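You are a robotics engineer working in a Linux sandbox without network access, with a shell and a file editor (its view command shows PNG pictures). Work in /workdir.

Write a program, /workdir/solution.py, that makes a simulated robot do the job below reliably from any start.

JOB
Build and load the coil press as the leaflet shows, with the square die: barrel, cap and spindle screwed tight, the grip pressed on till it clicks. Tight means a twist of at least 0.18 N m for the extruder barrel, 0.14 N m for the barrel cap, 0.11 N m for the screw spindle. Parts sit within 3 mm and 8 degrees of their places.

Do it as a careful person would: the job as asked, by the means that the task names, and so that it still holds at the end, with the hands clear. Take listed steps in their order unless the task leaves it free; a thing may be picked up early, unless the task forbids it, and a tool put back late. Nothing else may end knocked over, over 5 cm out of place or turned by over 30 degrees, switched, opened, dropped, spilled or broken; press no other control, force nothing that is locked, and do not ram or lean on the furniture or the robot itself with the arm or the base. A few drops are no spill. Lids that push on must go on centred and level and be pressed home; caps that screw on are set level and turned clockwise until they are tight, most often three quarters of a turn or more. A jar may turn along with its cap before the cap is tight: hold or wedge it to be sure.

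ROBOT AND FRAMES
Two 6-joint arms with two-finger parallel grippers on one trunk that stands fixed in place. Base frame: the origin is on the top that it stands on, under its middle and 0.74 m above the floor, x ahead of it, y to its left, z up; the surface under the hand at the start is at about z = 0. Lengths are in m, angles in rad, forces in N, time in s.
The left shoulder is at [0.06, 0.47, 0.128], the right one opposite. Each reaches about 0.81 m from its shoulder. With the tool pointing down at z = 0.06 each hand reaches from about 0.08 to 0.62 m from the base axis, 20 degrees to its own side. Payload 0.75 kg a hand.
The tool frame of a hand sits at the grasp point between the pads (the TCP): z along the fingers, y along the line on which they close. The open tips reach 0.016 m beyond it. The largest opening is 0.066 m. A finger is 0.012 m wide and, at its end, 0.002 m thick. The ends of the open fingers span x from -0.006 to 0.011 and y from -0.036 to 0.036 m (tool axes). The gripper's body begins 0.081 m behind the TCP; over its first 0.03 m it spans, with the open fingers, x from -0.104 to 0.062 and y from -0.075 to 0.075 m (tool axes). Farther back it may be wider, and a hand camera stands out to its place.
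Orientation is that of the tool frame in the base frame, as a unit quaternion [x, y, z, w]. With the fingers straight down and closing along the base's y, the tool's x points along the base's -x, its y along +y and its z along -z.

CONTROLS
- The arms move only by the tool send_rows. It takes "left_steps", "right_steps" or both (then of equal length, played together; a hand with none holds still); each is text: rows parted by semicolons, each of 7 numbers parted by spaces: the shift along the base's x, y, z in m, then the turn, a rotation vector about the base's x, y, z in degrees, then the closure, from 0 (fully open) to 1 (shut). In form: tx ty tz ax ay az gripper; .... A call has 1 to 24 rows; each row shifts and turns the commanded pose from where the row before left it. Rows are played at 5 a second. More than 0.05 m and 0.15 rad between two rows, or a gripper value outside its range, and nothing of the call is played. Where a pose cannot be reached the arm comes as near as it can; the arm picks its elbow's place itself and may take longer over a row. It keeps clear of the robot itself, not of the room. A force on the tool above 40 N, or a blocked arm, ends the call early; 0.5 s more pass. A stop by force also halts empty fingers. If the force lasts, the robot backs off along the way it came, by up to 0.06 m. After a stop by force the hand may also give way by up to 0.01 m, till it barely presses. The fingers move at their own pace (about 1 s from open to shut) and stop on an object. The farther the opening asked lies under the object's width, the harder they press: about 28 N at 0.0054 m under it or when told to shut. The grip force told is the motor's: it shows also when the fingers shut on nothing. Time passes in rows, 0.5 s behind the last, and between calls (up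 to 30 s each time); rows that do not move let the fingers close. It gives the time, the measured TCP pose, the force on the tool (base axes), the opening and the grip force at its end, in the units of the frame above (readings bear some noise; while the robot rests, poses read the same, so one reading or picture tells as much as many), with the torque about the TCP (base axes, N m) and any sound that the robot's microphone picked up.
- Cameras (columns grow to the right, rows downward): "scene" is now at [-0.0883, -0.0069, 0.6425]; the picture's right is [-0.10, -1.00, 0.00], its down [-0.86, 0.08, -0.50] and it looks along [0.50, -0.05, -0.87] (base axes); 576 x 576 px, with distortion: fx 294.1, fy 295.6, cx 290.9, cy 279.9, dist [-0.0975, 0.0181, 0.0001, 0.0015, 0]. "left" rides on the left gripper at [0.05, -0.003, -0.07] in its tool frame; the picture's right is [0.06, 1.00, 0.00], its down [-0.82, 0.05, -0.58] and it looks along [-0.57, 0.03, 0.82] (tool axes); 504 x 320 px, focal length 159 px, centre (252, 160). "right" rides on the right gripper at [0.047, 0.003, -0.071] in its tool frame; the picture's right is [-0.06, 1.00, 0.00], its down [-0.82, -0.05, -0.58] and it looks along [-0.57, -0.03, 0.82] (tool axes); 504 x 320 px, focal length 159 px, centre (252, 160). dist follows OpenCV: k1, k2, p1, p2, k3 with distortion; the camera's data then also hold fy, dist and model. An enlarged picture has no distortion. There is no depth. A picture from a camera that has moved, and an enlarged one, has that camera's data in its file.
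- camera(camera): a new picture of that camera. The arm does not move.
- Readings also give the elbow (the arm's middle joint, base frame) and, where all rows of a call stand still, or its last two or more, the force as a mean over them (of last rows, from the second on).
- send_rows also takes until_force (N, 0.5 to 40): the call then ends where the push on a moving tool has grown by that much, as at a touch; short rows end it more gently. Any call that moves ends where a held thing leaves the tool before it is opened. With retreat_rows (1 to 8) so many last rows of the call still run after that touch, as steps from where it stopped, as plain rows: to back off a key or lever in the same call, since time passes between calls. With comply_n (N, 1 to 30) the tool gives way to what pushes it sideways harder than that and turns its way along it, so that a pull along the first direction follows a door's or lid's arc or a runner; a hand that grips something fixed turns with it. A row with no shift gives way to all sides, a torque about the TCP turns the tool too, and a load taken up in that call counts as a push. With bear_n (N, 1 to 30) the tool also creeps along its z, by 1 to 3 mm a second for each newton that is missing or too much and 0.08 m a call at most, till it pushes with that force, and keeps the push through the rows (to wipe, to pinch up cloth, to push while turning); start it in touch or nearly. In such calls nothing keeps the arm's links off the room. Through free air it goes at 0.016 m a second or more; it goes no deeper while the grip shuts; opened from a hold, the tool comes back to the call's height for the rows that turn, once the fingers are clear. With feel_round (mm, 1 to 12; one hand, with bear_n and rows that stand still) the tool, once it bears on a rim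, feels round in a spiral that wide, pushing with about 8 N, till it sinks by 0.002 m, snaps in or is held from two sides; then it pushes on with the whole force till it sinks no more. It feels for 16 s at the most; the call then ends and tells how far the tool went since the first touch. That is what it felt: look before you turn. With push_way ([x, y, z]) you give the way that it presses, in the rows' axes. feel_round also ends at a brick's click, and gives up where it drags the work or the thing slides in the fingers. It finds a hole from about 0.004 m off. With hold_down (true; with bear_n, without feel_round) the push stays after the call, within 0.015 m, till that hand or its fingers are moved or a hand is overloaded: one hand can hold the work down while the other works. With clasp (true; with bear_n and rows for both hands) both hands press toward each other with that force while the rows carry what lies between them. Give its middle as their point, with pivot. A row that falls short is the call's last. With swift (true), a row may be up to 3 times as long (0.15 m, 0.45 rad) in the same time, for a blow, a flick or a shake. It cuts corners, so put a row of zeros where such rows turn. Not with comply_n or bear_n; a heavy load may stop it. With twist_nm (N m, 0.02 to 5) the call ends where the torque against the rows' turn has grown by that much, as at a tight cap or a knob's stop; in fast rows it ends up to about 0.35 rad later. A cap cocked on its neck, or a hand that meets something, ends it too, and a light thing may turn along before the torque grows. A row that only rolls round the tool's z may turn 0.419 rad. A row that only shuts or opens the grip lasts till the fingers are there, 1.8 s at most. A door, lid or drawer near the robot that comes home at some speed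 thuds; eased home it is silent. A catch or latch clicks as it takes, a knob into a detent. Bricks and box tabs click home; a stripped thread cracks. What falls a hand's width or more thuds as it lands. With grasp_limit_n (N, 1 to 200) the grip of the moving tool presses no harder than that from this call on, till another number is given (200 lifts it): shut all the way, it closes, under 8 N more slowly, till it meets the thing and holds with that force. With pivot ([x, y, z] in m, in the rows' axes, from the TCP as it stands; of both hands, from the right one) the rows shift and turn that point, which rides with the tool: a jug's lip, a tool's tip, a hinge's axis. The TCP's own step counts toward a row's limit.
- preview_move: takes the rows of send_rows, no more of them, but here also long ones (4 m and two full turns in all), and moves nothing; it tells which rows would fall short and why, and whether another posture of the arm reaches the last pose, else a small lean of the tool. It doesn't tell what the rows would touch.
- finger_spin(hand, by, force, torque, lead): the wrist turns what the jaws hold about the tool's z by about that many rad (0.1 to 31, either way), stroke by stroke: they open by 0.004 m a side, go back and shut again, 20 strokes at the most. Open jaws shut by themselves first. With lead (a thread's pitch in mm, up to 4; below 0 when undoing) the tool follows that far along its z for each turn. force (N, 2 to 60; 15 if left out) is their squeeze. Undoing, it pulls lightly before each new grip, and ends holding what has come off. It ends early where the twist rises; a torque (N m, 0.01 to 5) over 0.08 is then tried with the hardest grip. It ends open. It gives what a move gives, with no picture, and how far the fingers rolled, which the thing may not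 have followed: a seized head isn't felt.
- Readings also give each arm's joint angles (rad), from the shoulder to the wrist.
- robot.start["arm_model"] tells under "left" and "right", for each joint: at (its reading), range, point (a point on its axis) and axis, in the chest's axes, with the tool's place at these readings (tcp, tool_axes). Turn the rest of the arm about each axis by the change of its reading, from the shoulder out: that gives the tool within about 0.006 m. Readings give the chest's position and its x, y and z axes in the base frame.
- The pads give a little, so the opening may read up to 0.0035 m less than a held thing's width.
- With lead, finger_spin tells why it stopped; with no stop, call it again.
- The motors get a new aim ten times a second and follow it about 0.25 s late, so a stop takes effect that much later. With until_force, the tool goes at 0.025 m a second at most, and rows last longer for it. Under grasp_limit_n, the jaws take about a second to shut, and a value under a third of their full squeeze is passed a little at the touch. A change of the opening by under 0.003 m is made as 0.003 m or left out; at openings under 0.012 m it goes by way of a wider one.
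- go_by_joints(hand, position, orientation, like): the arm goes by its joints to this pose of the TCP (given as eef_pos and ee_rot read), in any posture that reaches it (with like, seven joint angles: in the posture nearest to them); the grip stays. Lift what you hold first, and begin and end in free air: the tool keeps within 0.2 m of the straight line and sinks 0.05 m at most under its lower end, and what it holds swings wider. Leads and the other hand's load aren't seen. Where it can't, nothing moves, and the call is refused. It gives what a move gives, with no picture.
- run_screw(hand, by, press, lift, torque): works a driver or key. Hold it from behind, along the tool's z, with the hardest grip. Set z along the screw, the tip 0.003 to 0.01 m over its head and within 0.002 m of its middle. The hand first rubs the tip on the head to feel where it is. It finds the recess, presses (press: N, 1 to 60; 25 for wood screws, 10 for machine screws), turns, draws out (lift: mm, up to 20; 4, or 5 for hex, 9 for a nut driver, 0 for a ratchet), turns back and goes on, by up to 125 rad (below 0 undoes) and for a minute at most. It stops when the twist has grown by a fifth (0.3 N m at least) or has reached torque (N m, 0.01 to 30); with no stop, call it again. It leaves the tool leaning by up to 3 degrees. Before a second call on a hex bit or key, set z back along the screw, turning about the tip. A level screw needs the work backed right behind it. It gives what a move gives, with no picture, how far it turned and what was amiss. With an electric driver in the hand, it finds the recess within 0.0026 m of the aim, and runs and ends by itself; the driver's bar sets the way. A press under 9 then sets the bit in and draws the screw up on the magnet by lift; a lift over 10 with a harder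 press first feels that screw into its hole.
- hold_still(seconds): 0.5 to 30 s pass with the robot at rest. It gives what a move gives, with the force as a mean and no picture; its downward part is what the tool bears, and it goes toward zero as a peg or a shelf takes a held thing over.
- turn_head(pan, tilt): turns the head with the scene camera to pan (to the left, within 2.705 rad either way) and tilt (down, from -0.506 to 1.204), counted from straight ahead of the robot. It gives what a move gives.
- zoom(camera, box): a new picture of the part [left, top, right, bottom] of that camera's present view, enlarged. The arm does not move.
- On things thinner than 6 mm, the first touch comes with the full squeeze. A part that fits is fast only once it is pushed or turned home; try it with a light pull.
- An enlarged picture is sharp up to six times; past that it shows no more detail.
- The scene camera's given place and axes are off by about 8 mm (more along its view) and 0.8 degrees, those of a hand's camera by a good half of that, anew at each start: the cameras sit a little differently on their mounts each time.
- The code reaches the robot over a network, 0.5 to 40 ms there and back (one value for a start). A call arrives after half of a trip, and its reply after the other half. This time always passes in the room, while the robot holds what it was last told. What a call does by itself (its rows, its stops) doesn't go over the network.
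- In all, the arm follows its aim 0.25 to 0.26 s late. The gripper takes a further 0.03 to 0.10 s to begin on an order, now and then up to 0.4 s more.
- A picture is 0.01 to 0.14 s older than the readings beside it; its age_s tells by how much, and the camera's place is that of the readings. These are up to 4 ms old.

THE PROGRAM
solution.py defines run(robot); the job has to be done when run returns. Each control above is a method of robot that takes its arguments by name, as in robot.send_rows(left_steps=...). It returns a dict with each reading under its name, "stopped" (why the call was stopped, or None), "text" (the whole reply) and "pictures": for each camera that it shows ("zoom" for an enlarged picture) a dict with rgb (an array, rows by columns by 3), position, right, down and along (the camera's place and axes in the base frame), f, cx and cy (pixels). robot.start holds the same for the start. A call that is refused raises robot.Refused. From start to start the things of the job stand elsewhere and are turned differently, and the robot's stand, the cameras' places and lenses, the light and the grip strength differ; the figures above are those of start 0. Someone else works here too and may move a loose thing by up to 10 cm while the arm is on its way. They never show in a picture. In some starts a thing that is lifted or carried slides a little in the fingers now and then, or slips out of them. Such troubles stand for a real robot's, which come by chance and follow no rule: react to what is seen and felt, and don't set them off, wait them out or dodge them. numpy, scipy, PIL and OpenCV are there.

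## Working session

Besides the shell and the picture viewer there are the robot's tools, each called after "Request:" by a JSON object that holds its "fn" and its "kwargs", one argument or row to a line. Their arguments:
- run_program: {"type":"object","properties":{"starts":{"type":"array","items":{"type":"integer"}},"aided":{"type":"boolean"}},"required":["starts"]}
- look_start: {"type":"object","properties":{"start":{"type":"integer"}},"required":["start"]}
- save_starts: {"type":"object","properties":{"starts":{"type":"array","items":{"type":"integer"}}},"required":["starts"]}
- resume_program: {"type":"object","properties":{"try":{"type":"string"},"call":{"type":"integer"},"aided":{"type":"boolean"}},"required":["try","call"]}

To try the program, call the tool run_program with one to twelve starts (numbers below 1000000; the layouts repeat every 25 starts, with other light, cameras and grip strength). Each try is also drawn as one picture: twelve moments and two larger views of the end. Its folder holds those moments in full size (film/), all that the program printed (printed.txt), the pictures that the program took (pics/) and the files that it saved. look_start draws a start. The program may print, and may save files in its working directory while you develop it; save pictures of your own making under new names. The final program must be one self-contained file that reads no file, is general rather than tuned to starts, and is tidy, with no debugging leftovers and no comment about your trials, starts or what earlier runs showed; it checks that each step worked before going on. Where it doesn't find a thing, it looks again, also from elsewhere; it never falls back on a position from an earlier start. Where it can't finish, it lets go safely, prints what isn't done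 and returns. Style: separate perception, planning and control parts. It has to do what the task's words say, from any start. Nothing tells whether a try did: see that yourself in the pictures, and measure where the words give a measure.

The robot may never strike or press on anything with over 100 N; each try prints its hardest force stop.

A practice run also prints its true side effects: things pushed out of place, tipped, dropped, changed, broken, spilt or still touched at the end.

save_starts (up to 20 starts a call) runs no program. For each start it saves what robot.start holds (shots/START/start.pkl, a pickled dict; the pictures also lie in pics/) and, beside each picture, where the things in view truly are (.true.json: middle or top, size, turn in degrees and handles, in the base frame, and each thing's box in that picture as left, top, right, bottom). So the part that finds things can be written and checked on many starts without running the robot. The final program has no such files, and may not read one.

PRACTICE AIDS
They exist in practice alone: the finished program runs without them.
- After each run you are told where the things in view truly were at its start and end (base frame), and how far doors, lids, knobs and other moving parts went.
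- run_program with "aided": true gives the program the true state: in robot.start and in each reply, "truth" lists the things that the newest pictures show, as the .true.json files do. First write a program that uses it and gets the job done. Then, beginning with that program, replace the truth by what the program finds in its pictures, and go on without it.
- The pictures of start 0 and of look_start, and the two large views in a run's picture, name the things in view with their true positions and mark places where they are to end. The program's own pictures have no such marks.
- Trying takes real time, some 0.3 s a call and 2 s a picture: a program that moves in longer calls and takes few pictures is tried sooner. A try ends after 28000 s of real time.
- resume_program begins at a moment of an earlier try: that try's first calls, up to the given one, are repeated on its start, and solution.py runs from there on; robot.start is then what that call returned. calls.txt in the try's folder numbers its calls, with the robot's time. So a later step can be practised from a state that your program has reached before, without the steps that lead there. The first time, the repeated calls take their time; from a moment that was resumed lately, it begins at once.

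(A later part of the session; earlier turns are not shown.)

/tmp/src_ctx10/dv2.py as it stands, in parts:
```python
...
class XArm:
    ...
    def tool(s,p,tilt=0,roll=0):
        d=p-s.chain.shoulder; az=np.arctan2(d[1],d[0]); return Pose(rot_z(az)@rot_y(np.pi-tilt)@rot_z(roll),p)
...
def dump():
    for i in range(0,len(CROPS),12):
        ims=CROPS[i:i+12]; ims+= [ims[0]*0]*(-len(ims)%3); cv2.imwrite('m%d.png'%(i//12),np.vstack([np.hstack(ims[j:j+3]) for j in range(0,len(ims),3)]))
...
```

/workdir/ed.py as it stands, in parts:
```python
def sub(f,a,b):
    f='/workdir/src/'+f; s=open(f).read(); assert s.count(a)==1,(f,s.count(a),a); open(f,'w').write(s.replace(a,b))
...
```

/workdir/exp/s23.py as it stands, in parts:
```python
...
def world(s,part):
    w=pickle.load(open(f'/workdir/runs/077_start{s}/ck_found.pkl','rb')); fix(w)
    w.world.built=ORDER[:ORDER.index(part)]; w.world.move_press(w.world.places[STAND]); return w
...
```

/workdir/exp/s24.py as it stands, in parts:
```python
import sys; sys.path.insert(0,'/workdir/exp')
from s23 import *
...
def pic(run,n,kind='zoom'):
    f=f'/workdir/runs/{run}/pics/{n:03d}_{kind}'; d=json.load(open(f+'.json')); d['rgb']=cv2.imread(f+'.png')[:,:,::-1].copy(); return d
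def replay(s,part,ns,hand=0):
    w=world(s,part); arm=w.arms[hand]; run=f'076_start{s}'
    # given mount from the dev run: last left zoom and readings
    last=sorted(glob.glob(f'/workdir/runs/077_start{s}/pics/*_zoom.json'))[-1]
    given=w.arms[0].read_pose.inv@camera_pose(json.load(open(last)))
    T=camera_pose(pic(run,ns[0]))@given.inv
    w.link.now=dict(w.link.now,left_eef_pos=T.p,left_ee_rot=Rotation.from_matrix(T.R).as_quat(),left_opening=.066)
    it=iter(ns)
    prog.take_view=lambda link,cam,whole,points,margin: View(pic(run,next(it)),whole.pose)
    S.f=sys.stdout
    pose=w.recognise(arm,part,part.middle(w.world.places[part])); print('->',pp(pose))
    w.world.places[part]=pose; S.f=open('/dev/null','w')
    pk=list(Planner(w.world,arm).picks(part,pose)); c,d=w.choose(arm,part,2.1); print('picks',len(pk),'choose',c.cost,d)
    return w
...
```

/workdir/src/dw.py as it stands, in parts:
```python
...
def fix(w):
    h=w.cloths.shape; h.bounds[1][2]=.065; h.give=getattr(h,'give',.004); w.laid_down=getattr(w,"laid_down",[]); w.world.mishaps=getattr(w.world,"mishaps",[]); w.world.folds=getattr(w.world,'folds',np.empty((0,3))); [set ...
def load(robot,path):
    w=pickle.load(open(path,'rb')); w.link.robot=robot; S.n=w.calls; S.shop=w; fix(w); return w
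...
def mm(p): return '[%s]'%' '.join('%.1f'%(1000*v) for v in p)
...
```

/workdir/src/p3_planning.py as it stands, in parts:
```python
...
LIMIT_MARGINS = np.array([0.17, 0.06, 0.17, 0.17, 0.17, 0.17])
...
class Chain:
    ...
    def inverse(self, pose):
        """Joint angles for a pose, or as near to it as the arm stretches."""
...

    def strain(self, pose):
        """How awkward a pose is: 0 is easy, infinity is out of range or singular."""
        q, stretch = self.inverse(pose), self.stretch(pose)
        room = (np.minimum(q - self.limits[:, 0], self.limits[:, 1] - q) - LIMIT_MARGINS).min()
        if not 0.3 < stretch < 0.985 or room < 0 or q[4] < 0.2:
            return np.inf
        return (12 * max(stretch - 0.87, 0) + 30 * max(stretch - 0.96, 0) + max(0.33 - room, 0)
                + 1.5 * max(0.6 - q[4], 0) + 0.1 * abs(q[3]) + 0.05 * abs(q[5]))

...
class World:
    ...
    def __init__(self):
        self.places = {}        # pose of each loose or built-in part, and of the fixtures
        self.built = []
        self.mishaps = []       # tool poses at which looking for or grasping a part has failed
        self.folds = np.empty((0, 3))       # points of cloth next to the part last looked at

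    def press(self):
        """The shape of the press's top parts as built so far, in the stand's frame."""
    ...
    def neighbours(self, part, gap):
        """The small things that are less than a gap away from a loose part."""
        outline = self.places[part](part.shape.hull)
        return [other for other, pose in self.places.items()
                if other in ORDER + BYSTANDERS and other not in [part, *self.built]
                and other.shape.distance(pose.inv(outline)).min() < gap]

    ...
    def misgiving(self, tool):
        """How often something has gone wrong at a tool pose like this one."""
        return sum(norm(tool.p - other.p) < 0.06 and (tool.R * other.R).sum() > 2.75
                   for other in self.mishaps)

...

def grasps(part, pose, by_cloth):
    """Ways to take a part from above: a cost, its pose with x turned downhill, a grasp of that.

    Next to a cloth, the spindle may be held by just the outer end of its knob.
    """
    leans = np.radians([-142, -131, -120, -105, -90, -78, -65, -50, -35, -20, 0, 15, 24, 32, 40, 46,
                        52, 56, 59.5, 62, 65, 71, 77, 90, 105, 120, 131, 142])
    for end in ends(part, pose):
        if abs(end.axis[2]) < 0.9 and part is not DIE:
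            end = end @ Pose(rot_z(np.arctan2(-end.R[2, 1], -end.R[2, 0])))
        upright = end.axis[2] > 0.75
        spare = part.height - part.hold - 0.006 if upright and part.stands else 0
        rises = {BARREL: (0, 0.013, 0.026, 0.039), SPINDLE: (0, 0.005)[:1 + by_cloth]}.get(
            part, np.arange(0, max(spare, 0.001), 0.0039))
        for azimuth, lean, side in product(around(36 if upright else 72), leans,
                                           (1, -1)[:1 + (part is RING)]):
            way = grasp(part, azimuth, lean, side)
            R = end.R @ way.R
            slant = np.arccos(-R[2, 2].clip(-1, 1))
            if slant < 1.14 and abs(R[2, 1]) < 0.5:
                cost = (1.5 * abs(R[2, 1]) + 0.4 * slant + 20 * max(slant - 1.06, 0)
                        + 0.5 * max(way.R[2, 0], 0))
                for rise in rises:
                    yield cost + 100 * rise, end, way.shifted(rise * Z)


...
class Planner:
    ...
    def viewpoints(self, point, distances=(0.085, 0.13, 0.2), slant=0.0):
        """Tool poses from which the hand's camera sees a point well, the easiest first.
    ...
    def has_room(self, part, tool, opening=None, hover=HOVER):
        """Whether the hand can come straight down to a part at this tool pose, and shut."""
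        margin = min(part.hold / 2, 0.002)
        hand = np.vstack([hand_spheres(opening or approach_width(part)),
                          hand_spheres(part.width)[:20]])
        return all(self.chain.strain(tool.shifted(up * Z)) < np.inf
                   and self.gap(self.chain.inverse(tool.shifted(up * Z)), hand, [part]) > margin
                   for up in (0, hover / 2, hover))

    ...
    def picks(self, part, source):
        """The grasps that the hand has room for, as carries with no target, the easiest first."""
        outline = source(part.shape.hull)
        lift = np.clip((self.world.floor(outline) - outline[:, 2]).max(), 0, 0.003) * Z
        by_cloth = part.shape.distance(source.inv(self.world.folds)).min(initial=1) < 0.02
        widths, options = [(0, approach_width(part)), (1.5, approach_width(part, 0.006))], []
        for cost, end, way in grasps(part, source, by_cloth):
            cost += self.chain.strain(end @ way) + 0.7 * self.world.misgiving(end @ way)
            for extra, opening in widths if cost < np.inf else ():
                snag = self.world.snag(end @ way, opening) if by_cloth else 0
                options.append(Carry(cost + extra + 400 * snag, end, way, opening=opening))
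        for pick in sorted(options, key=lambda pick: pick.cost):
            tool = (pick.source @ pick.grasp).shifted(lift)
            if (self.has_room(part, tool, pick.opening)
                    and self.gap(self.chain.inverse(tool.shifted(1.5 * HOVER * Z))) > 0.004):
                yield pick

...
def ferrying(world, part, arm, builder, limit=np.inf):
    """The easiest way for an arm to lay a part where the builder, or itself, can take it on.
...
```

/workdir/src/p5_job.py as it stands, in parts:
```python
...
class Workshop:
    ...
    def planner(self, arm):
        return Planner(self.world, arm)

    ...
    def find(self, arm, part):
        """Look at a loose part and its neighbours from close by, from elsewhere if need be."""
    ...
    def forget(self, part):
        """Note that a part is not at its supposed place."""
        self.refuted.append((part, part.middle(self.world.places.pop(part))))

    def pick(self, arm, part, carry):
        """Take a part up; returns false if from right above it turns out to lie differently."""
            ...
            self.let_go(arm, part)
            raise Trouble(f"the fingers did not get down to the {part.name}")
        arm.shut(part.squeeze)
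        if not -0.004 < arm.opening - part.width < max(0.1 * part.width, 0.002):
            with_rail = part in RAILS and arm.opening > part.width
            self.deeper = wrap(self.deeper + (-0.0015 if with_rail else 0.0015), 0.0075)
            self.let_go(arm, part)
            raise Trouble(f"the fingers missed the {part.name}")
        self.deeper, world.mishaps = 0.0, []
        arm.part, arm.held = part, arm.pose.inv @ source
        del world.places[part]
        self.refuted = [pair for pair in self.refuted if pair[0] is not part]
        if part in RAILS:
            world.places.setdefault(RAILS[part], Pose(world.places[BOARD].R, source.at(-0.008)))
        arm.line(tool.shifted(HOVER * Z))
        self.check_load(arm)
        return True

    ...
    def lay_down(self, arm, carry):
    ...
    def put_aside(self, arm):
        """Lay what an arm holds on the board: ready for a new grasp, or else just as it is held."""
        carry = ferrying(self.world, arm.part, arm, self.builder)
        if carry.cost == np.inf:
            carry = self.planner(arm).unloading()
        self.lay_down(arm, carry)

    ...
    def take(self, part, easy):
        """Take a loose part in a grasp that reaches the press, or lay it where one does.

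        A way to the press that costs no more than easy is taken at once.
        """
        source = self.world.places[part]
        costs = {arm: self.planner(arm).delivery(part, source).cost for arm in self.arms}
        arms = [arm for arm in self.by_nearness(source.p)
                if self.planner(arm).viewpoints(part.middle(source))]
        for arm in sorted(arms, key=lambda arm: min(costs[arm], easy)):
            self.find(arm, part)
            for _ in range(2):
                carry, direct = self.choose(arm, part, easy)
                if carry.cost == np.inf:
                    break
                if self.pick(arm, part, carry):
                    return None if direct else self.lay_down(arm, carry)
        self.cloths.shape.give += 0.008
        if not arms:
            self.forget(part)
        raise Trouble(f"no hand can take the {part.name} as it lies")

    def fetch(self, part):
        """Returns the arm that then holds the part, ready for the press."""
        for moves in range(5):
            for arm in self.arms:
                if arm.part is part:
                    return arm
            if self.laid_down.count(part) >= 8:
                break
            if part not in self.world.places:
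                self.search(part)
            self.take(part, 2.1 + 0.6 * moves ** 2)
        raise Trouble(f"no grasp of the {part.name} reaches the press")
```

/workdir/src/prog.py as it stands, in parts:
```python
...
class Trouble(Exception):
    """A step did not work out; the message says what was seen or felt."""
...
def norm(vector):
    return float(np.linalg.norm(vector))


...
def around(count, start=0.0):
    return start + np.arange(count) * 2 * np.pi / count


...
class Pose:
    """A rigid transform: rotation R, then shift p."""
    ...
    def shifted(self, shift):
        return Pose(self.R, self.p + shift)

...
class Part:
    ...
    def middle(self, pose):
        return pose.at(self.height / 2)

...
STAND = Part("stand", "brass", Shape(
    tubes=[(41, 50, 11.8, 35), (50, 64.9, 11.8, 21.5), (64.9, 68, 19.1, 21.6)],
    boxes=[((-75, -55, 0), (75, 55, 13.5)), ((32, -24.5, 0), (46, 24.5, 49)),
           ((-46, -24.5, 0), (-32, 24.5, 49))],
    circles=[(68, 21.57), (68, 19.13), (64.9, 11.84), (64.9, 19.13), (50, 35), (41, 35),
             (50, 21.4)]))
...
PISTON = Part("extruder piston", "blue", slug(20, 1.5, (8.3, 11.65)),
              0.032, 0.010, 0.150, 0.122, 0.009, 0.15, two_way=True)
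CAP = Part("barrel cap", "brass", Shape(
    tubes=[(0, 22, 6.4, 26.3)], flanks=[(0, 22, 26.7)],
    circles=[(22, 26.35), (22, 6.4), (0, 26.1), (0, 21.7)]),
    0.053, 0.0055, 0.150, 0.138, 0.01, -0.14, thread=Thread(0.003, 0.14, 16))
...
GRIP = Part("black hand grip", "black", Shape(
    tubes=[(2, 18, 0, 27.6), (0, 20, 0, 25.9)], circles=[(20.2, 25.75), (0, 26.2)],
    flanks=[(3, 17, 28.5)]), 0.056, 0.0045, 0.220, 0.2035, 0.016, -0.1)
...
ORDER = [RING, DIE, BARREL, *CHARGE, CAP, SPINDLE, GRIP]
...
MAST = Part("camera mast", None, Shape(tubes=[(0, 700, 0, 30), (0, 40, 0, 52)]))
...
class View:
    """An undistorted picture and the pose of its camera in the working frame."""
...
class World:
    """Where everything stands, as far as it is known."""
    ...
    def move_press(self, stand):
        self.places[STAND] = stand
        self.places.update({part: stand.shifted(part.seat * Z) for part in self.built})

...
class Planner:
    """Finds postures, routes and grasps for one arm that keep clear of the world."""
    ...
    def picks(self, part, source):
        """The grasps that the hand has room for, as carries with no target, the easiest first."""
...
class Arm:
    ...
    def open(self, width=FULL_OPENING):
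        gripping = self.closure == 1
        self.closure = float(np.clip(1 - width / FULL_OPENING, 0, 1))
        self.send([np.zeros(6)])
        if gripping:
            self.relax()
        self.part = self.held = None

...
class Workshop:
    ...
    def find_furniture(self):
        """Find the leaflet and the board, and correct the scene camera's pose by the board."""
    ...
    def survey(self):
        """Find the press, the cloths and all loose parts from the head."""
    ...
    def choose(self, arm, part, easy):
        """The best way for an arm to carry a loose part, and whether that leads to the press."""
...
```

```bash
cd /workdir && cat > exp/s25.py <<'EOF'
import sys; sys.path.insert(0,'/workdir/exp')
from s24 import *
_tv=prog.take_view
def setup(s,w):
    run=f'076_start{s}'; ns=sorted(int(os.path.basename(f)[:3]) for f in glob.glob(f'/workdir/runs/{run}/pics/*_zoom.json'))
    it=iter(ns); prog.take_view=lambda link,cam,whole,points,margin: View(pic(run,next(it)),whole.pose)
    old=w.world.places; w.world=World(); w.world.places[MAST]=Pose()
    for a in w.arms: a.parked=True
    w.scene=View(pic(run,2,'scene')); S.f=sys.stdout; w.find_furniture(); w.survey()
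for s,part,ns in ((1109,CAP,[574,575,575]),(1117,PISTON,[540,540,540])):
    w=replay(s,part,ns); P=w.world.places[part]
    setup(s,w); S.f=open('/dev/null','w')
    w.world.built=ORDER[:ORDER.index(part)]; w.world.move_press(w.world.places[STAND]); w.world.places[part]=P
    arm=w.arms[0]; pk=list(Planner(w.world,arm).picks(part,P)); c,d=w.choose(arm,part,2.1); print('picks',len(pk),'choose',c.cost,d)
    pickle.dump(w,open(f'/workdir/exp/w{s}.pkl','wb'))
EOF
OMP_NUM_THREADS=1 timeout 280 python exp/s25.py 2>&1 | cut -c1-140
```

```text
#0 t0  c0 l barrel cap [675.7 166.7 0.1](0.00 0.01 1.00) e0.75 c0.99 s0.68 d [-0.3 -1.5 0.8] 0.7s
#0 t0  c1 l barrel cap [677.2 170.6 27.7](-0.14 -0.12 -0.98) e0.44 c1.00 s0.30 d [-0.1 2.5 5.8] 0.1s
-> [675.7 166.8 0.1](-0.00 -0.00 1.00)
picks 128 choose 2.727403893966892 False
#0 t0   place ware board [511.1 -73.6 0.0](0.00 0.00 1.00) yaw 90
#0 t0   place leaflet [222.9 -61.4 0.6](0.00 -0.00 1.00) yaw 89
#0 t0   place stand [530.6 -74.0 12.0](0.00 0.00 1.00) yaw 90
#0 t0   place extruder piston [529.8 119.3 12.6](0.00 -0.00 1.00) yaw 0
#0 t0   place sealing ring [491.8 -345.4 20.2](0.00 0.00 1.00) yaw -0
#0 t0   place strap die [580.5 -224.3 19.3](0.01 -0.00 1.00) yaw 0
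#0 t0   place wooden block [436.2 207.0 11.7](-0.01 -0.00 1.00) yaw 1
#0 t0   place barrel cap [671.2 168.3 -0.1](0.00 -0.00 1.00) yaw 0
#0 t0   place square die [580.5 -294.1 19.5](0.01 -0.01 1.00) yaw 1
#0 t0   place terracotta clay plug [376.2 79.9 2.6](-0.51 0.00 0.86) yaw 0
#0 t0   place black hand grip [560.8 221.9 39.5](0.94 0.30 0.14) yaw -45
#0 t0   place extruder barrel [406.9 -354.1 36.0](0.14 -0.98 -0.15) yaw 8
#0 t0   place screw spindle [496.6 235.3 27.3](-0.55 0.83 -0.05) yaw 37
#0 t0   place round die [580.3 -364.0 19.8](0.01 -0.00 1.00) yaw 0
#0 t0   place white clay plug [341.8 -31.6 16.0](1.00 0.04 0.03) yaw 1
#0 t0 survey 53.0s
picks 12 choose 2.9250259327672983 False
#0 t0  c2 l ruder piston [683.8 47.0 1.1](-0.01 0.00 1.00) e0.79 c0.86 s0.72 d [4.0 3.9 0.5] 0.5s
-> [683.7 47.0 1.1](0.00 -0.00 1.00)
picks 0 choose inf True
#0 t0   place ware board [527.2 -73.9 0.0](-0.00 -0.00 1.00) yaw 91
#0 t0   place leaflet [259.4 -34.2 -0.0](-0.00 -0.00 1.00) yaw 90
#0 t0   place stand [475.2 -136.7 12.0](0.00 0.00 1.00) yaw 169
#0 t0   place barrel cap [486.2 155.7 13.1](0.00 -0.01 1.00) yaw 0
#0 t0   place strap die [598.3 -222.8 18.8](0.02 -0.01 1.00) yaw 0
#0 t0   place sealing ring [510.8 -344.8 19.6](-0.00 0.01 1.00) yaw 0
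#0 t0   place square die [598.5 -292.6 19.5](0.01 -0.00 1.00) yaw -0
#0 t0   place extruder piston [680.3 44.8 -0.2](0.00 0.00 1.00) yaw 0
#0 t0   place wooden block [448.5 206.7 11.2](-0.02 -0.00 1.00) yaw 1
#0 t0   place terracotta clay plug [427.1 12.6 12.9](0.00 0.01 1.00) yaw -0
#0 t0   place white clay plug [418.4 127.9 12.2](-0.01 0.00 1.00) yaw 0
#0 t0   place black hand grip [603.7 193.0 38.5](0.95 0.25 0.18) yaw -41
#0 t0   place extruder barrel [358.6 -321.8 34.8](0.98 -0.19 -0.02) yaw 82
#0 t0   place screw spindle [482.2 197.1 19.6](0.07 0.98 0.17) yaw -4
#0 t0   place round die [599.4 -362.9 19.7](-0.00 0.00 1.00) yaw 0
#0 t0 survey 44.7s
picks 0 choose inf True
```

```bash
cd /workdir && cat > /tmp/e.py <<'EOF'
from ed import *
f='p3_planning.py'
sub(f,'''    def strain(self, pose):
        """How awkward a pose is: 0 is easy, infinity is out of range or singular."""
        q, stretch = self.inverse(pose), self.stretch(pose)
        room = (np.minimum(q - self.limits[:, 0], self.limits[:, 1] - q) - LIMIT_MARGINS).min()
        if not 0.3 < stretch < 0.985 or room < 0 or q[4] < 0.2:
''','''    def strain(self, pose, daring=False):
        """How awkward a pose is: 0 is easy, infinity is out of range or singular."""
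        q, stretch = self.inverse(pose), self.stretch(pose)
        room = (np.minimum(q - self.limits[:, 0], self.limits[:, 1] - q) - LIMIT_MARGINS).min()
        if not 0.3 < stretch < (0.995 if daring else 0.985) or room < 0 or q[4] < 0.2:
''')
sub(f,'''        self.folds = np.empty((0, 3))       # points of cloth next to the part last looked at
''','''        self.folds = np.empty((0, 3))       # points of cloth next to the part last looked at
        self.awkward = None     # a part that could not be taken in any of the usual ways
''')
sub(f,'''def grasps(part, pose, by_cloth):
''','''def grasps(part, pose, by_cloth, finely):
''')
sub(f,'''                        52, 56, 59.5, 62, 65, 71, 77, 90, 105, 120, 131, 142])
''','''                        52, 56, 59.5, 62, 65, 71, 77, 90, 105, 120, 131, 142])
    if finely:
        leans = np.r_[leans, (leans[1:] + leans[:-1]) / 2]
''')
sub(f,'''        for azimuth, lean, side in product(around(36 if upright else 72), leans,
''','''        for azimuth, lean, side in product(around(36 if upright and not finely else 72), leans,
''')
sub(f,'''        return all(self.chain.strain(tool.shifted(up * Z)) < np.inf
''','''        return all(self.chain.strain(tool.shifted(up * Z), part is self.world.awkward) < np.inf
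''')
sub(f,'''        for cost, end, way in grasps(part, source, by_cloth):
            cost += self.chain.strain(end @ way) + 0.7 * self.world.misgiving(end @ way)
''','''        awkward = part is self.world.awkward and source is self.world.places.get(part)
        for cost, end, way in grasps(part, source, by_cloth, awkward):
            cost += self.chain.strain(end @ way, awkward) + 0.7 * self.world.misgiving(end @ way)
''')
f='p5_job.py'
sub(f,'''        self.deeper, world.mishaps = 0.0, []
''','''        self.deeper, world.mishaps, world.awkward = 0.0, [], None
''')
sub(f,'''        self.cloths.shape.give += 0.008
        if not arms:
            self.forget(part)
        raise Trouble(f"no hand can take the {part.name} as it lies")
''','''        self.cloths.shape.give += 0.008
        if arms:
            self.make_way(arms[0], part)
        else:
            self.forget(part)
        raise Trouble(f"no hand could take the {part.name} as it lay")

    def make_way(self, arm, part):
        """Look closely at the loose parts round an awkward one; the next time, move one away."""
        world, again = self.world, self.world.awkward is part
        world.awkward = part
        others = [other for other in world.neighbours(part, 0.11) if other in ORDER]
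        for other in sorted(others, key=lambda o: norm(world.places[o].p - world.places[part].p)):
            pose = world.places.get(other)
            if pose and self.planner(arm).viewpoints(other.middle(pose)):
                self.find(arm, other)
                if again and self.laid_down.count(other) < 2:
                    carry = ferrying(world, other, arm, self.builder)
                    if carry.cost < np.inf and self.pick(arm, other, carry):
                        return self.lay_down(arm, carry)
''')
sub(f,'''                if arm.part is part:
                    return arm
''','''                if arm.part is part:
                    return arm
                if arm.part:
                    self.put_aside(arm)
''')
EOF
PYTHONPATH=. python /tmp/e.py && sed -i 's/w.world.folds=getattr/w.world.awkward=getattr(w.world,"awkward",None); w.world.folds=getattr/' src/dw.py && python build.py && awk 'length>100' src/p[0-9]_*.py; cat > exp/s26.py <<'EOF'
import sys; sys.path.insert(0,'/workdir/exp')
from s23 import *
w=pickle.load(open('/workdir/exp/w1117.pkl','rb')); fix(w); arm=w.arms[0]; part=PISTON; P=w.world.places[part]
print(arm.chain.limits[2],arm.chain.crook,arm.chain.upper,arm.chain.fore)
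G=w.world.places[GRIP]
for grip in (G,Pose(p=(.639,.199,.012)),None):
  w.world.places.pop(GRIP,None)
  if grip: w.world.places[GRIP]=grip
  for aw in (None,part):
    out=[]
    for dx in (-.004,0,.005,.01,.015,.02):
        w.world.awkward=aw; w.world.places[part]=Q=P.shifted([dx,0,0]); t=time.time()
        pk=list(Planner(w.world,arm).picks(part,Q)); out.append((len(pk),*(('%.1f'%pk[0].cost,'%.3f'%arm.chain.stretch(pk[0].source@pk[0].grasp)) if pk else ())))
    print(grip and mm(grip.p),aw is part,out,'%.1fs'%(time.time()-t))
w.world.places[GRIP]=Pose(p=(.639,.199,.012)); w.world.places[part]=P; t=time.time(); print(w.choose(arm,part,2.1)[0].cost,time.time()-t)
EOF
OMP_NUM_THREADS=1 timeout 280 python exp/s26.py 2>&1 | cut -c1-220
```

```text
[0.03 3.11] 0.19582398306861926 0.30588684182226605 0.2999358097993635
[603.7 193.0 38.5] False [(6, '2.5', '0.975'), (0,), (0,), (0,), (0,), (0,)] 0.2s
[603.7 193.0 38.5] True [(28, '2.3', '0.969'), (20, '2.5', '0.974'), (8, '2.8', '0.981'), (2, '3.3', '0.983'), (0,), (0,)] 1.0s
[639.0 199.0 12.0] False [(12, '2.2', '0.966'), (4, '2.4', '0.971'), (4, '2.7', '0.978'), (0,), (0,), (0,)] 0.3s
[639.0 199.0 12.0] True [(52, '2.2', '0.966'), (38, '2.4', '0.971'), (22, '2.7', '0.978'), (6, '3.2', '0.980'), (0,), (0,)] 1.0s
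None False [(16, '2.2', '0.966'), (8, '2.4', '0.971'), (8, '2.7', '0.978'), (0,), (0,), (0,)] 0.3s
None True [(74, '2.1', '0.965'), (60, '2.3', '0.970'), (34, '2.6', '0.977'), (18, '2.9', '0.984'), (4, '3.3', '0.983'), (0,)] 0.9s
3.4926101409269994 4.402139663696289
```

```bash
cd /workdir; ls; wc -l src/p*.py; cat build.py; diff <(cat runs/sol_072.py) src/prog.py
```

```text
build.py
cr.py
ed.py
exp
grid.py
jl.py
lg.py
mk.sh
mont.py
pics
pm.py
runs
shots
sl.py
solution.py
src
start0
tab.py
tr.sh
view
   114 src/p0_head.py
   297 src/p1_models.py
   552 src/p2_vision.py
   512 src/p3_planning.py
   234 src/p4_control.py
   455 src/p5_job.py
   365 src/p6_build.py
  2529 src/prog.py
  5058 total
import glob,sys
src=''.join(open(f).read() for f in sorted(glob.glob('/workdir/src/p[0-9]_*.py')))
open('/workdir/src/prog.py','w').write(src)
if len(sys.argv)>1: open('/workdir/solution.py','w').write(src)
1027c1027
<     def strain(self, pose):
---
>     def strain(self, pose, daring=False):
1031c1031
<         if not 0.3 < stretch < 0.985 or room < 0 or q[4] < 0.2:
---
>         if not 0.3 < stretch < (0.995 if daring else 0.985) or room < 0 or q[4] < 0.2:
1080a1081
>         self.awkward = None     # a part that could not be taken in any of the usual ways
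1157c1158
< def grasps(part, pose, by_cloth):
---
> def grasps(part, pose, by_cloth, finely):
1163a1165,1166
>     if finely:
>         leans = np.r_[leans, (leans[1:] + leans[:-1]) / 2]
1171c1174
<         for azimuth, lean, side in product(around(36 if upright else 72), leans,
---
>         for azimuth, lean, side in product(around(36 if upright and not finely else 72), leans,
1306c1309
<         return all(self.chain.strain(tool.shifted(up * Z)) < np.inf
---
>         return all(self.chain.strain(tool.shifted(up * Z), part is self.world.awkward) < np.inf
1350,1351c1353,1355
<         for cost, end, way in grasps(part, source, by_cloth):
<             cost += self.chain.strain(end @ way) + 0.7 * self.world.misgiving(end @ way)
---
>         awkward = part is self.world.awkward and source is self.world.places.get(part)
>         for cost, end, way in grasps(part, source, by_cloth, awkward):
>             cost += self.chain.strain(end @ way, awkward) + 0.7 * self.world.misgiving(end @ way)
2047c2051
<         self.deeper, world.mishaps = 0.0, []
---
>         self.deeper, world.mishaps, world.awkward = 0.0, [], None
2127c2131,2133
<         if not arms:
---
>         if arms:
>             self.make_way(arms[0], part)
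>         else:
2129c2135,2149
<         raise Trouble(f"no hand can take the {part.name} as it lies")
---
>         raise Trouble(f"no hand could take the {part.name} as it lay")
> 
>     def make_way(self, arm, part):
>         """Look closely at the loose parts round an awkward one; the next time, move one away."""
>         world, again = self.world, self.world.awkward is part
>         world.awkward = part
>         others = [other for other in world.neighbours(part, 0.11) if other in ORDER]
>         for other in sorted(others, key=lambda o: norm(world.places[o].p - world.places[part].p)):
>             pose = world.places.get(other)
>             if pose and self.planner(arm).viewpoints(other.middle(pose)):
>                 self.find(arm, other)
>                 if again and self.laid_down.count(other) < 2:
>                     carry = ferrying(world, other, arm, self.builder)
>                     if carry.cost < np.inf and self.pick(arm, other, carry):
>                         return self.lay_down(arm, carry)
2136a2157,2158
>                 if arm.part:
>                     self.put_aside(arm)
```

```bash
cd /workdir; cat src/p5_job.py
```

```text
# ======================================================================================
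# Handling
# ======================================================================================

AREA = (-0.045, -0.6), (0.78, 0.6)      # the part of the table that the arms work on
COARSE, FINE = 0.003, 0.0008            # sizes of a pixel in views of all of it


def in_area(point):
    return bool((point[:2] > AREA[0]).all() and (point[:2] < AREA[1]).all())


def leaning(pose, by, about, count=4):
    """The pose, and the pose tipped to several sides about a point."""
    return [pose] + [pose.turned(rot(by * heading(a)), about) for a in around(count)]


def matched(part, pose, seen):
    """A pose of a round part, moved onto a sighting of it without turning it about its axis."""
    seen = max(ends(part, seen), key=lambda end: end.axis @ pose.axis)
    axis = Z if seen.axis[2] > 0.994 else seen.axis
    middle = part.middle(pose)
    pose = pose.turned(turn_onto(pose.axis, axis), middle).shifted(part.middle(seen) - middle)
    if part is DIE:
        pose = pose @ Pose(rot_z(wrap((pose.inv @ seen).yaw, np.pi / 2)))
    return pose


def distinct(chain, tools, count):
    """The first few of some tool poses that differ clearly from each other."""
    chosen = []
    for tool in tools:
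        if len(chosen) < count and all(
                joint_span(chain.inverse(tool), chain.inverse(other)) > 0.5 for other in chosen):
            chosen.append(tool)
    return chosen


class Workshop:
    """Finds, takes and lays down things with either arm, and keeps track of them."""

    def __init__(self, robot):
        self.link = Link(robot)
        self.world = World()
        self.world.places[MAST] = Pose()
        self.arms = [Arm(self.link, "left"), Arm(self.link, "right")]
        self.scene = None
        self.cloths = None
        self.refuted = []       # parts, each with a point where a hand looked for it in vain
        self.last_seen = {}
        self.laid_down = []     # a part for each time that it was moved to another spot
        self.deeper = 0.0       # correction of a grasp's depth after the fingers have missed

    def planner(self, arm):
        return Planner(self.world, arm)

    def by_nearness(self, point):
        return sorted(self.arms, key=lambda arm: norm(arm.chain.shoulder - point))

    @property
    def builder(self):
        """The arm that reaches the press best."""
        return self.by_nearness(self.world.places[STAND].p)[0]

    def travel(self, arm, tool):
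        for _ in range(3):
            if postures := self.planner(arm).route(arm.chain.inverse(tool)):
                if stopped := arm.travel(postures):
                    raise Trouble(stopped)
                return
            arm.line(self.planner(arm).escape())
        raise Trouble(f"the {arm.hand} arm has no free way")

    def park(self, arm):
        if not arm.parked:
            side = np.sign(arm.chain.shoulder[1])
            self.travel(arm, arm.chain.facing(arm.chain.shoulder + [0.24, 0.12 * side, 0.15]))
            arm.parked = True

    def go(self, arm, tool):
        """Bring the tool to a pose through free air, with the other arm out of the way."""
        self.park(self.arms[arm is self.arms[0]])
        arm.parked = False
        self.travel(arm, tool)

    def set_up(self, pan):
        """Find everything with the head turned so, and tie both arms to what it sees."""
        self.link("turn_head", pan=pan, tilt=1.05)
        self.scene = View(self.link("camera", camera="scene")["pictures"]["scene"])
        self.find_furniture()
        self.survey()
        for arm in self.by_nearness(self.world.places[STAND].p)[::-1]:
            self.calibrate(arm)

    def photograph(self):
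        """Enlarged views of the whole table from the head, with the arms aside."""
        for arm in self.arms:
            self.park(arm)
        xs, ys = (np.linspace(a, b, 2 + int((b - a) / 0.44)) for a, b in zip(*AREA))
        tiles = [np.array([(x, y, 0) for x in xs[i:i + 2] for y in ys[j:j + 2]])
                 for i in range(len(xs) - 1) for j in range(len(ys) - 1)]
        return [take_view(self.link, "scene", self.scene, tile, 0.012) for tile in tiles]

    def table_view(self, views, grain):
        """The head's views joined to one of the table from above, the robot itself hidden."""
        table = overhead(views, *AREA, grain)
        table.hide([0.056 * heading(a) + back * X for a in around(12) for back in (0, -0.15)], 1)
        for arm in self.arms:
            table.hide(PEDESTAL.hull + arm.chain.shoulder * [1, 1, 0], 1)
        return table

    def find_furniture(self):
        """Find the leaflet and the board, and correct the scene camera's pose by the board."""
        views = self.photograph()
        leaflet = find_leaflet(self.table_view(views, COARSE))
        coarse, fine = overhead(views, *AREA, COARSE), overhead(views, *AREA, FINE)
        for table, face in product((coarse, fine), leaflet_faces(leaflet)):
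            table.hide(face, 3)
        board = find_board(coarse, fine, np.append(np.mean(AREA, axis=0), 0))
        if board.score < 0.25:
            raise Trouble("the board is not in sight")
        level = Pose().turned(turn_onto(board.pose.axis, Z), self.scene.pose.p)
        level = level.shifted(-level(board.pose.p)[2] * Z)
        for view in [self.scene, *views]:
            view.pose = level @ view.pose
        self.world.places[BOARD] = level @ board.pose
        self.world.places[LEAFLET] = find_leaflet(self.table_view(views, COARSE))

    def survey(self):
        """Find the press, the cloths and all loose parts from the head."""
        world, table = self.world, self.table_view(self.photograph(), FINE)
        self.hide_leaflet(table)
        stand = find_stand(table, world.press(), world.floor)
        if stand.edges > 0.35 and norm(stand.pose.p - world.places.get(STAND, Pose()).p) > 0.015:
            world.move_press(Pose(rot_z(stand.pose.yaw), [*stand.pose.p[:2], BOARD.height]))
        if STAND not in world.places:
            raise Trouble("the stand is not in sight")
        for part in [STAND, *world.built]:
            table.hide_body(part.shape, world.places[part])
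        cloths, corner = find_cloths(table), table.on_level((0, 0), 0)
        world.places.pop(self.cloths, None)
        self.cloths = Part("cloths", None, Heap(cloths[::4, ::4], 4 * table.pixel_size(corner)))
        world.places[self.cloths] = Pose(rot_z(np.pi), corner)
        table.hide_mask(cloths | find_floor(table))
        loose = [part for part in ORDER + BYSTANDERS if part not in world.built]
        for part, seen in find_parts(table, loose, world.floor, self.refuted).items():
            known = world.places.get(part)
            if not known or seen.score > 0.45 and part.apart(seen.pose, known) > 0.015:
                world.places[part] = seen.pose

    def hide_leaflet(self, view):
        for face in leaflet_faces(self.world.places[LEAFLET]):
            view.hide(face, 6)

    def search(self, part):
        """Look for a lost part: from the head, and then from the hands near where it last was."""
        world = self.world
        self.survey()
        if part in world.places and sum(other is part for other, _ in self.refuted) < 2:
            return
        last = self.last_seen.get(part, world.places[STAND].p)
        points = [np.array([x, y, 0]) for x in np.arange(0.03, 0.75, 0.17)
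                  for y in np.arange(-0.425, 0.43, 0.17)]
        for point in sorted(points, key=lambda point: norm(point - last))[:12]:
            arm = self.by_nearness(point)[0]
            for tool in self.planner(arm).viewpoints(point, (0.2, 0.26))[:1]:
                self.go(arm, tool)
                view = arm.look(point + 0.11 * np.array([X, -X, Y, -Y]))
                self.hide_leaflet(view)
                for other, pose in world.places.items():
                    if other is not part and other in [STAND, *ORDER, *BYSTANDERS]:
                        view.hide_body(other.shape, pose, 1)
                for seen in sorted(scan(view, part, world.floor), key=lambda seen: -seen.score):
                    if seen.sure and in_area(part.middle(seen.pose)):
                        world.places[part] = seen.pose
                        return
        if part not in world.places:
            self.refuted = []
            raise Trouble(f"the {part.name} is nowhere to be seen")

    def sight(self, arm, part, guesses, radius, shape=None, doubt=FREE):
        """Look for a part, or another shape in its frame, near some guessed poses."""
        colour = None if shape else part.colour
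        shape = shape or part.shape
        outline = shape.hull[:32 * len(shape.tubes)]
        view = arm.look(np.vstack([guess(outline) for guess in guesses]), radius + 0.005,
                        arm.part is not part)
        seen = locate(view, shape, colour, guesses, radius, doubt, 12 if part in UNDERSIDES else 4)
        if part is DIE and arm.part is not DIE:     # only its hole tells it from the empty boss
            seen.all_round *= min(judge(view, SQUARE_HOLE, None, seen.pose).edges / 0.65, 1)
        return seen

    def calibrate(self, arm):
        """Find the arm's joint zero errors by the stand, or else by another upright part."""
        for part in (STAND, CAP, RING, DIE, PISTON):
            pose = self.world.places.get(part)
            if pose and pose.axis[2] > 0.99:
                choices = self.planner(arm).viewpoints(pose.at(part.height), (0.08, 0.13, 0.2))
                if len(choices) >= 20 and self.calibrate_by(arm, part, choices):
                    return
        raise Trouble(f"the {arm.hand} hand's views do not agree with each other")

    def calibrate_by(self, arm, part, choices):
        """Look at a landmark from very different postures; returns whether the views agree."""
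        pose, top = self.world.places[part], Pose(p=0.9 * part.height * Z)
        height = self.world.floor(pose.p) + (RAILS[part].height if part in RAILS else 0) + top.p[2]
        place = surveyed = self.scene.on_level(self.scene.project(pose(top.p)), height)
        taken, sightings, misfit = [], [], np.inf
        while len(taken) < 12 and len(sightings) < 7:
            tool = choices[0] if not taken else max(choices, key=lambda tool: min(
                joint_span(arm.chain.inverse(tool), q) for q in taken) - arm.chain.strain(tool)
                - 5 * norm(tool.p - place))
            choices.remove(tool)
            taken.append(arm.chain.inverse(tool))
            self.go(arm, tool)
            if len(taken) == 1:
                arm.cast += colour_cast(arm.look(), self.world.places[BOARD])
            doubt = (0.07, 0.035, 0.02)[min(len(sightings), 2)]
            guess = Pose(rot_z(pose.yaw), place - top.p)
            seen = self.sight(arm, part, leaning(guess, 1.5 * doubt, place), doubt)
            if seen.edges > 0.55 and seen.colour > 0.3:
                sightings.append((arm.q - arm.offsets, arm.pose.inv @ seen.pose @ top))
                arm.offsets, place, misfit = fit_offsets(arm.chain, sightings, surveyed)
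        agree = len(sightings) >= 4 and misfit < 2 and norm(surveyed - place) < 0.04
        if agree:
            arm.rebase(surveyed - place)
        else:
            arm.offsets = np.zeros(6)
        return agree

    def make_out(self, arm, part, middle):
        """The pose of a loose part near a point, whichever way it rests; None if it is not seen."""
        guesses, seen = attitudes(part, middle, True), Sighting(None)
        for farther, doubt in ((0, RESTING), (0, FREE), (-0.09, FREE), (0.09, FREE))[part.stands:]:
            if not seen.sure or part.stands and seen.edges < 0.7:
                shifted = [guess.shifted(farther * (middle - arm.eye)) for guess in guesses]
                seen = max(seen, self.sight(arm, part, shifted, 0.03, doubt=doubt),
                           key=lambda seen: (seen.sure, seen.score))
        if not (seen.sure and in_area(part.middle(seen.pose))):
            return None
        pose = max(ends(part, seen.pose), key=lambda end: end.axis[2])
        if part.stands and 0.5 < pose.axis[2] < 0.994:      # a tilt shows poorly from above
            guesses = [pose.turned(turn_onto(pose.axis, Z), pose.at(share * part.height))
                       for share in (0.5, 1)]
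            upright = self.sight(arm, part, guesses, 0.005, doubt=UPRIGHT)
            leeway = 0.1 if seen.edges > 0.65 else 0.2
            if upright.edges > seen.edges - (leeway if self.world.may_lean(part, pose) else 0.3):
                pose = upright.pose
        self.last_seen[part] = part.middle(pose)
        return self.world.rested(part, matched(part, pose, pose), arm.eye, 0.002)

    def recognise(self, arm, part, middle):
        """Like make_out, but it also tells the underside of the cap or the grip from the top.

        That takes a view of one end; the black grip also has to show its side.
        """
        pose = self.make_out(arm, part, middle)
        if not pose or part not in UNDERSIDES:
            return pose

        def amiss(tool):
            facing = abs(unit(tool(arm.mount.p) - part.middle(pose)) @ pose.axis)
            return max(0.55 - facing, (facing - 0.85) * (part is GRIP), 0)

        if amiss(arm.pose):
            tools = self.planner(arm).viewpoints(part.middle(pose))
            self.go(arm, min([arm.pose, *tools], key=amiss))
            pose = self.make_out(arm, part, part.middle(pose)) or pose
        near, far = sorted([pose, part.flipped(pose)], key=lambda end: norm(end.p - arm.eye))
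        hollow = self.sight(arm, part, [near], 0.005, UNDERSIDES[part], CLOSE).score > 0.65
        return near if hollow else far

    def find(self, arm, part):
        """Look at a loose part and its neighbours from close by, from elsewhere if need be."""
        places = self.world.places
        middle = part.middle(places[part])
        self.last_seen.setdefault(part, middle)
        arm.open()
        for tool in distinct(arm.chain, self.planner(arm).viewpoints(middle), 2):
            self.go(arm, tool)
            if pose := self.recognise(arm, part, middle):
                places[part] = pose
                for other in self.world.neighbours(part, 0.03):
                    seen = self.sight(arm, other, [places[other]], 0.012)
                    if seen.sure:
                        places[other] = self.world.rested(other, seen.pose, arm.eye, 0.002)
                    elif other in self.world.neighbours(part, -0.004):
                        self.forget(other)
                return self.trace_cloth(arm, part)
            self.world.mishaps.append(tool)
        self.forget(part)
        raise Trouble(f"the {part.name} is not where it was seen")

    def trace_cloth(self, arm, part):
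        """Note closely where a cloth comes near a part, so that the fingers do not pinch it."""
        pose, steps = self.world.places[part], np.arange(-0.07, 0.07, 0.0015)
        outline, self.world.folds = pose(part.shape.hull), np.empty((0, 3))
        if self.cloths.shape.distance(self.world.places[self.cloths].inv(outline)).min() < 0.04:
            view = arm.look(outline, 0.025)
            view.hide_body(part.shape, pose)
            level = part.middle(pose) + np.array(list(product(steps, steps, [0])))
            self.world.folds = find_folds(view, level)

    def forget(self, part):
        """Note that a part is not at its supposed place."""
        self.refuted.append((part, part.middle(self.world.places.pop(part))))

    def pick(self, arm, part, carry):
        """Take a part up; returns false if from right above it turns out to lie differently."""
        world, tool = self.world, carry.source @ carry.grasp
        world.mishaps.append(tool)      # until the part is in the fingers
        arm.open(carry.opening)
        self.go(arm, tool.shifted(HOVER * Z))
        seen = self.sight(arm, part, [carry.source], 0.01, part.shape)
        agrees = part.apart(seen.pose, carry.source) < 0.005
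        if not (seen.sure or agrees and seen.edges > 0.4):
            del world.places[part]
            if pose := self.recognise(arm, part, part.middle(carry.source)):
                world.places[part] = pose
                return False
            raise Trouble(f"the {part.name} does not lie as it was seen")
        source = matched(part, carry.source, seen.pose)
        if unit(arm.eye - part.middle(source))[2] > 0.7:    # from above, its height shows poorly
            source = world.rested(part, source, arm.eye, 0.006)
        world.places[part] = source
        if angle_between(source.axis, carry.source.axis) > 0.25:
            return False
        tool = (source @ carry.grasp).shifted(-self.deeper * Z)
        arm.line(tool.shifted(0.003 * Z))
        arm.settle(tool, aside=0.0015, height=0.001 if part is RING else 0.0015, tilt=0.03)
        if norm(arm.pose(PINCH) - tool(PINCH)) > 0.008:
            self.let_go(arm, part)
            raise Trouble(f"the fingers did not get down to the {part.name}")
        arm.shut(part.squeeze)
        if not -0.004 < arm.opening - part.width < max(0.1 * part.width, 0.002):
            with_rail = part in RAILS and arm.opening > part.width
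            self.deeper = wrap(self.deeper + (-0.0015 if with_rail else 0.0015), 0.0075)
            self.let_go(arm, part)
            raise Trouble(f"the fingers missed the {part.name}")
        self.deeper, world.mishaps, world.awkward = 0.0, [], None
        arm.part, arm.held = part, arm.pose.inv @ source
        del world.places[part]
        self.refuted = [pair for pair in self.refuted if pair[0] is not part]
        if part in RAILS:
            world.places.setdefault(RAILS[part], Pose(world.places[BOARD].R, source.at(-0.008)))
        arm.line(tool.shifted(HOVER * Z))
        self.check_load(arm)
        return True

    def check_load(self, arm):
        """Measure how the part sits in the fingers now: it may have slid or slipped out."""
        part, pose = arm.part, arm.load
        self.last_seen[part] = pose.p
        if arm.opening < part.width - 0.0045 and part is not SPINDLE or arm.opening < 0.002:
            arm.open()
            raise Trouble(f"the {part.name} slipped out of the fingers")
        seen = self.sight(arm, part, [pose], 0.004, part.shape)
        if seen.edges < (0.5 if part is SPINDLE else 0.6):
            pivoted = [pose.turned(rot(angle * arm.pose.R[:, 1]), arm.pose(PINCH))
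                       for angle in np.arange(-0.75, 0.76, 0.15)]
            other = self.sight(arm, part, pivoted, 0.015, part.shape)
            seen = other if other.score > seen.score + 0.06 else seen
        if seen.edges > 0.45:
            arm.held = arm.pose.inv @ seen.pose @ Pose(rot_z(
                0 if part is DIE else (seen.pose.inv @ pose).yaw))

    def let_go(self, arm, part):
        """Open the fingers and draw the hand up, clear of the part."""
        arm.open(approach_width(part, 0.014))
        arm.line(arm.pose.shifted(0.035 * Z - 0.01 * arm.pose.axis))

    def lay_down(self, arm, carry):
        part, tool = arm.part, carry.target @ carry.grasp
        self.go(arm, tool.shifted(HOVER * Z))
        self.check_load(arm)
        level = arm.carrying(carry.target, tool)
        if self.planner(arm).has_room(part, level.shifted(0.004 * Z)):
            tool = level
        above = (tool @ arm.held)(part.shape.hull)[:, 2].min() - self.world.floor(carry.target.p)
        arm.line(tool.shifted((0.006 - above) * Z))
        arm.line(tool.shifted((-0.002 - above) * Z), 0.002)
        self.world.places[part] = arm.load
        self.laid_down.append(part)
        self.let_go(arm, part)

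    def put_aside(self, arm):
        """Lay what an arm holds on the board: ready for a new grasp, or else just as it is held."""
        carry = ferrying(self.world, arm.part, arm, self.builder)
        if carry.cost == np.inf:
            carry = self.planner(arm).unloading()
        self.lay_down(arm, carry)

    def choose(self, arm, part, easy):
        """The best way for an arm to carry a loose part, and whether that leads to the press."""
        direct = self.planner(arm).delivery(part, self.world.places[part])
        if direct.cost > easy:
            staged = ferrying(self.world, part, arm, self.builder, direct.cost + 0.5)
            if staged.cost < np.inf:
                return staged, False
        return direct, True

    def take(self, part, easy):
        """Take a loose part in a grasp that reaches the press, or lay it where one does.

        A way to the press that costs no more than easy is taken at once.
        """
        source = self.world.places[part]
        costs = {arm: self.planner(arm).delivery(part, source).cost for arm in self.arms}
        arms = [arm for arm in self.by_nearness(source.p)
                if self.planner(arm).viewpoints(part.middle(source))]
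        for arm in sorted(arms, key=lambda arm: min(costs[arm], easy)):
            self.find(arm, part)
            for _ in range(2):
                carry, direct = self.choose(arm, part, easy)
                if carry.cost == np.inf:
                    break
                if self.pick(arm, part, carry):
                    return None if direct else self.lay_down(arm, carry)
        self.cloths.shape.give += 0.008
        if arms:
            self.make_way(arms[0], part)
        else:
            self.forget(part)
        raise Trouble(f"no hand could take the {part.name} as it lay")

    def make_way(self, arm, part):
        """Look closely at the loose parts round an awkward one; the next time, move one away."""
        world, again = self.world, self.world.awkward is part
        world.awkward = part
        others = [other for other in world.neighbours(part, 0.11) if other in ORDER]
        for other in sorted(others, key=lambda o: norm(world.places[o].p - world.places[part].p)):
            pose = world.places.get(other)
            if pose and self.planner(arm).viewpoints(other.middle(pose)):
                self.find(arm, other)
                if again and self.laid_down.count(other) < 2:
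                    carry = ferrying(world, other, arm, self.builder)
                    if carry.cost < np.inf and self.pick(arm, other, carry):
                        return self.lay_down(arm, carry)

    def fetch(self, part):
        """Returns the arm that then holds the part, ready for the press."""
        for moves in range(5):
            for arm in self.arms:
                if arm.part is part:
                    return arm
                if arm.part:
                    self.put_aside(arm)
            if self.laid_down.count(part) >= 8:
                break
            if part not in self.world.places:
                self.search(part)
            self.take(part, 2.1 + 0.6 * moves ** 2)
        raise Trouble(f"no grasp of the {part.name} reaches the press")
```

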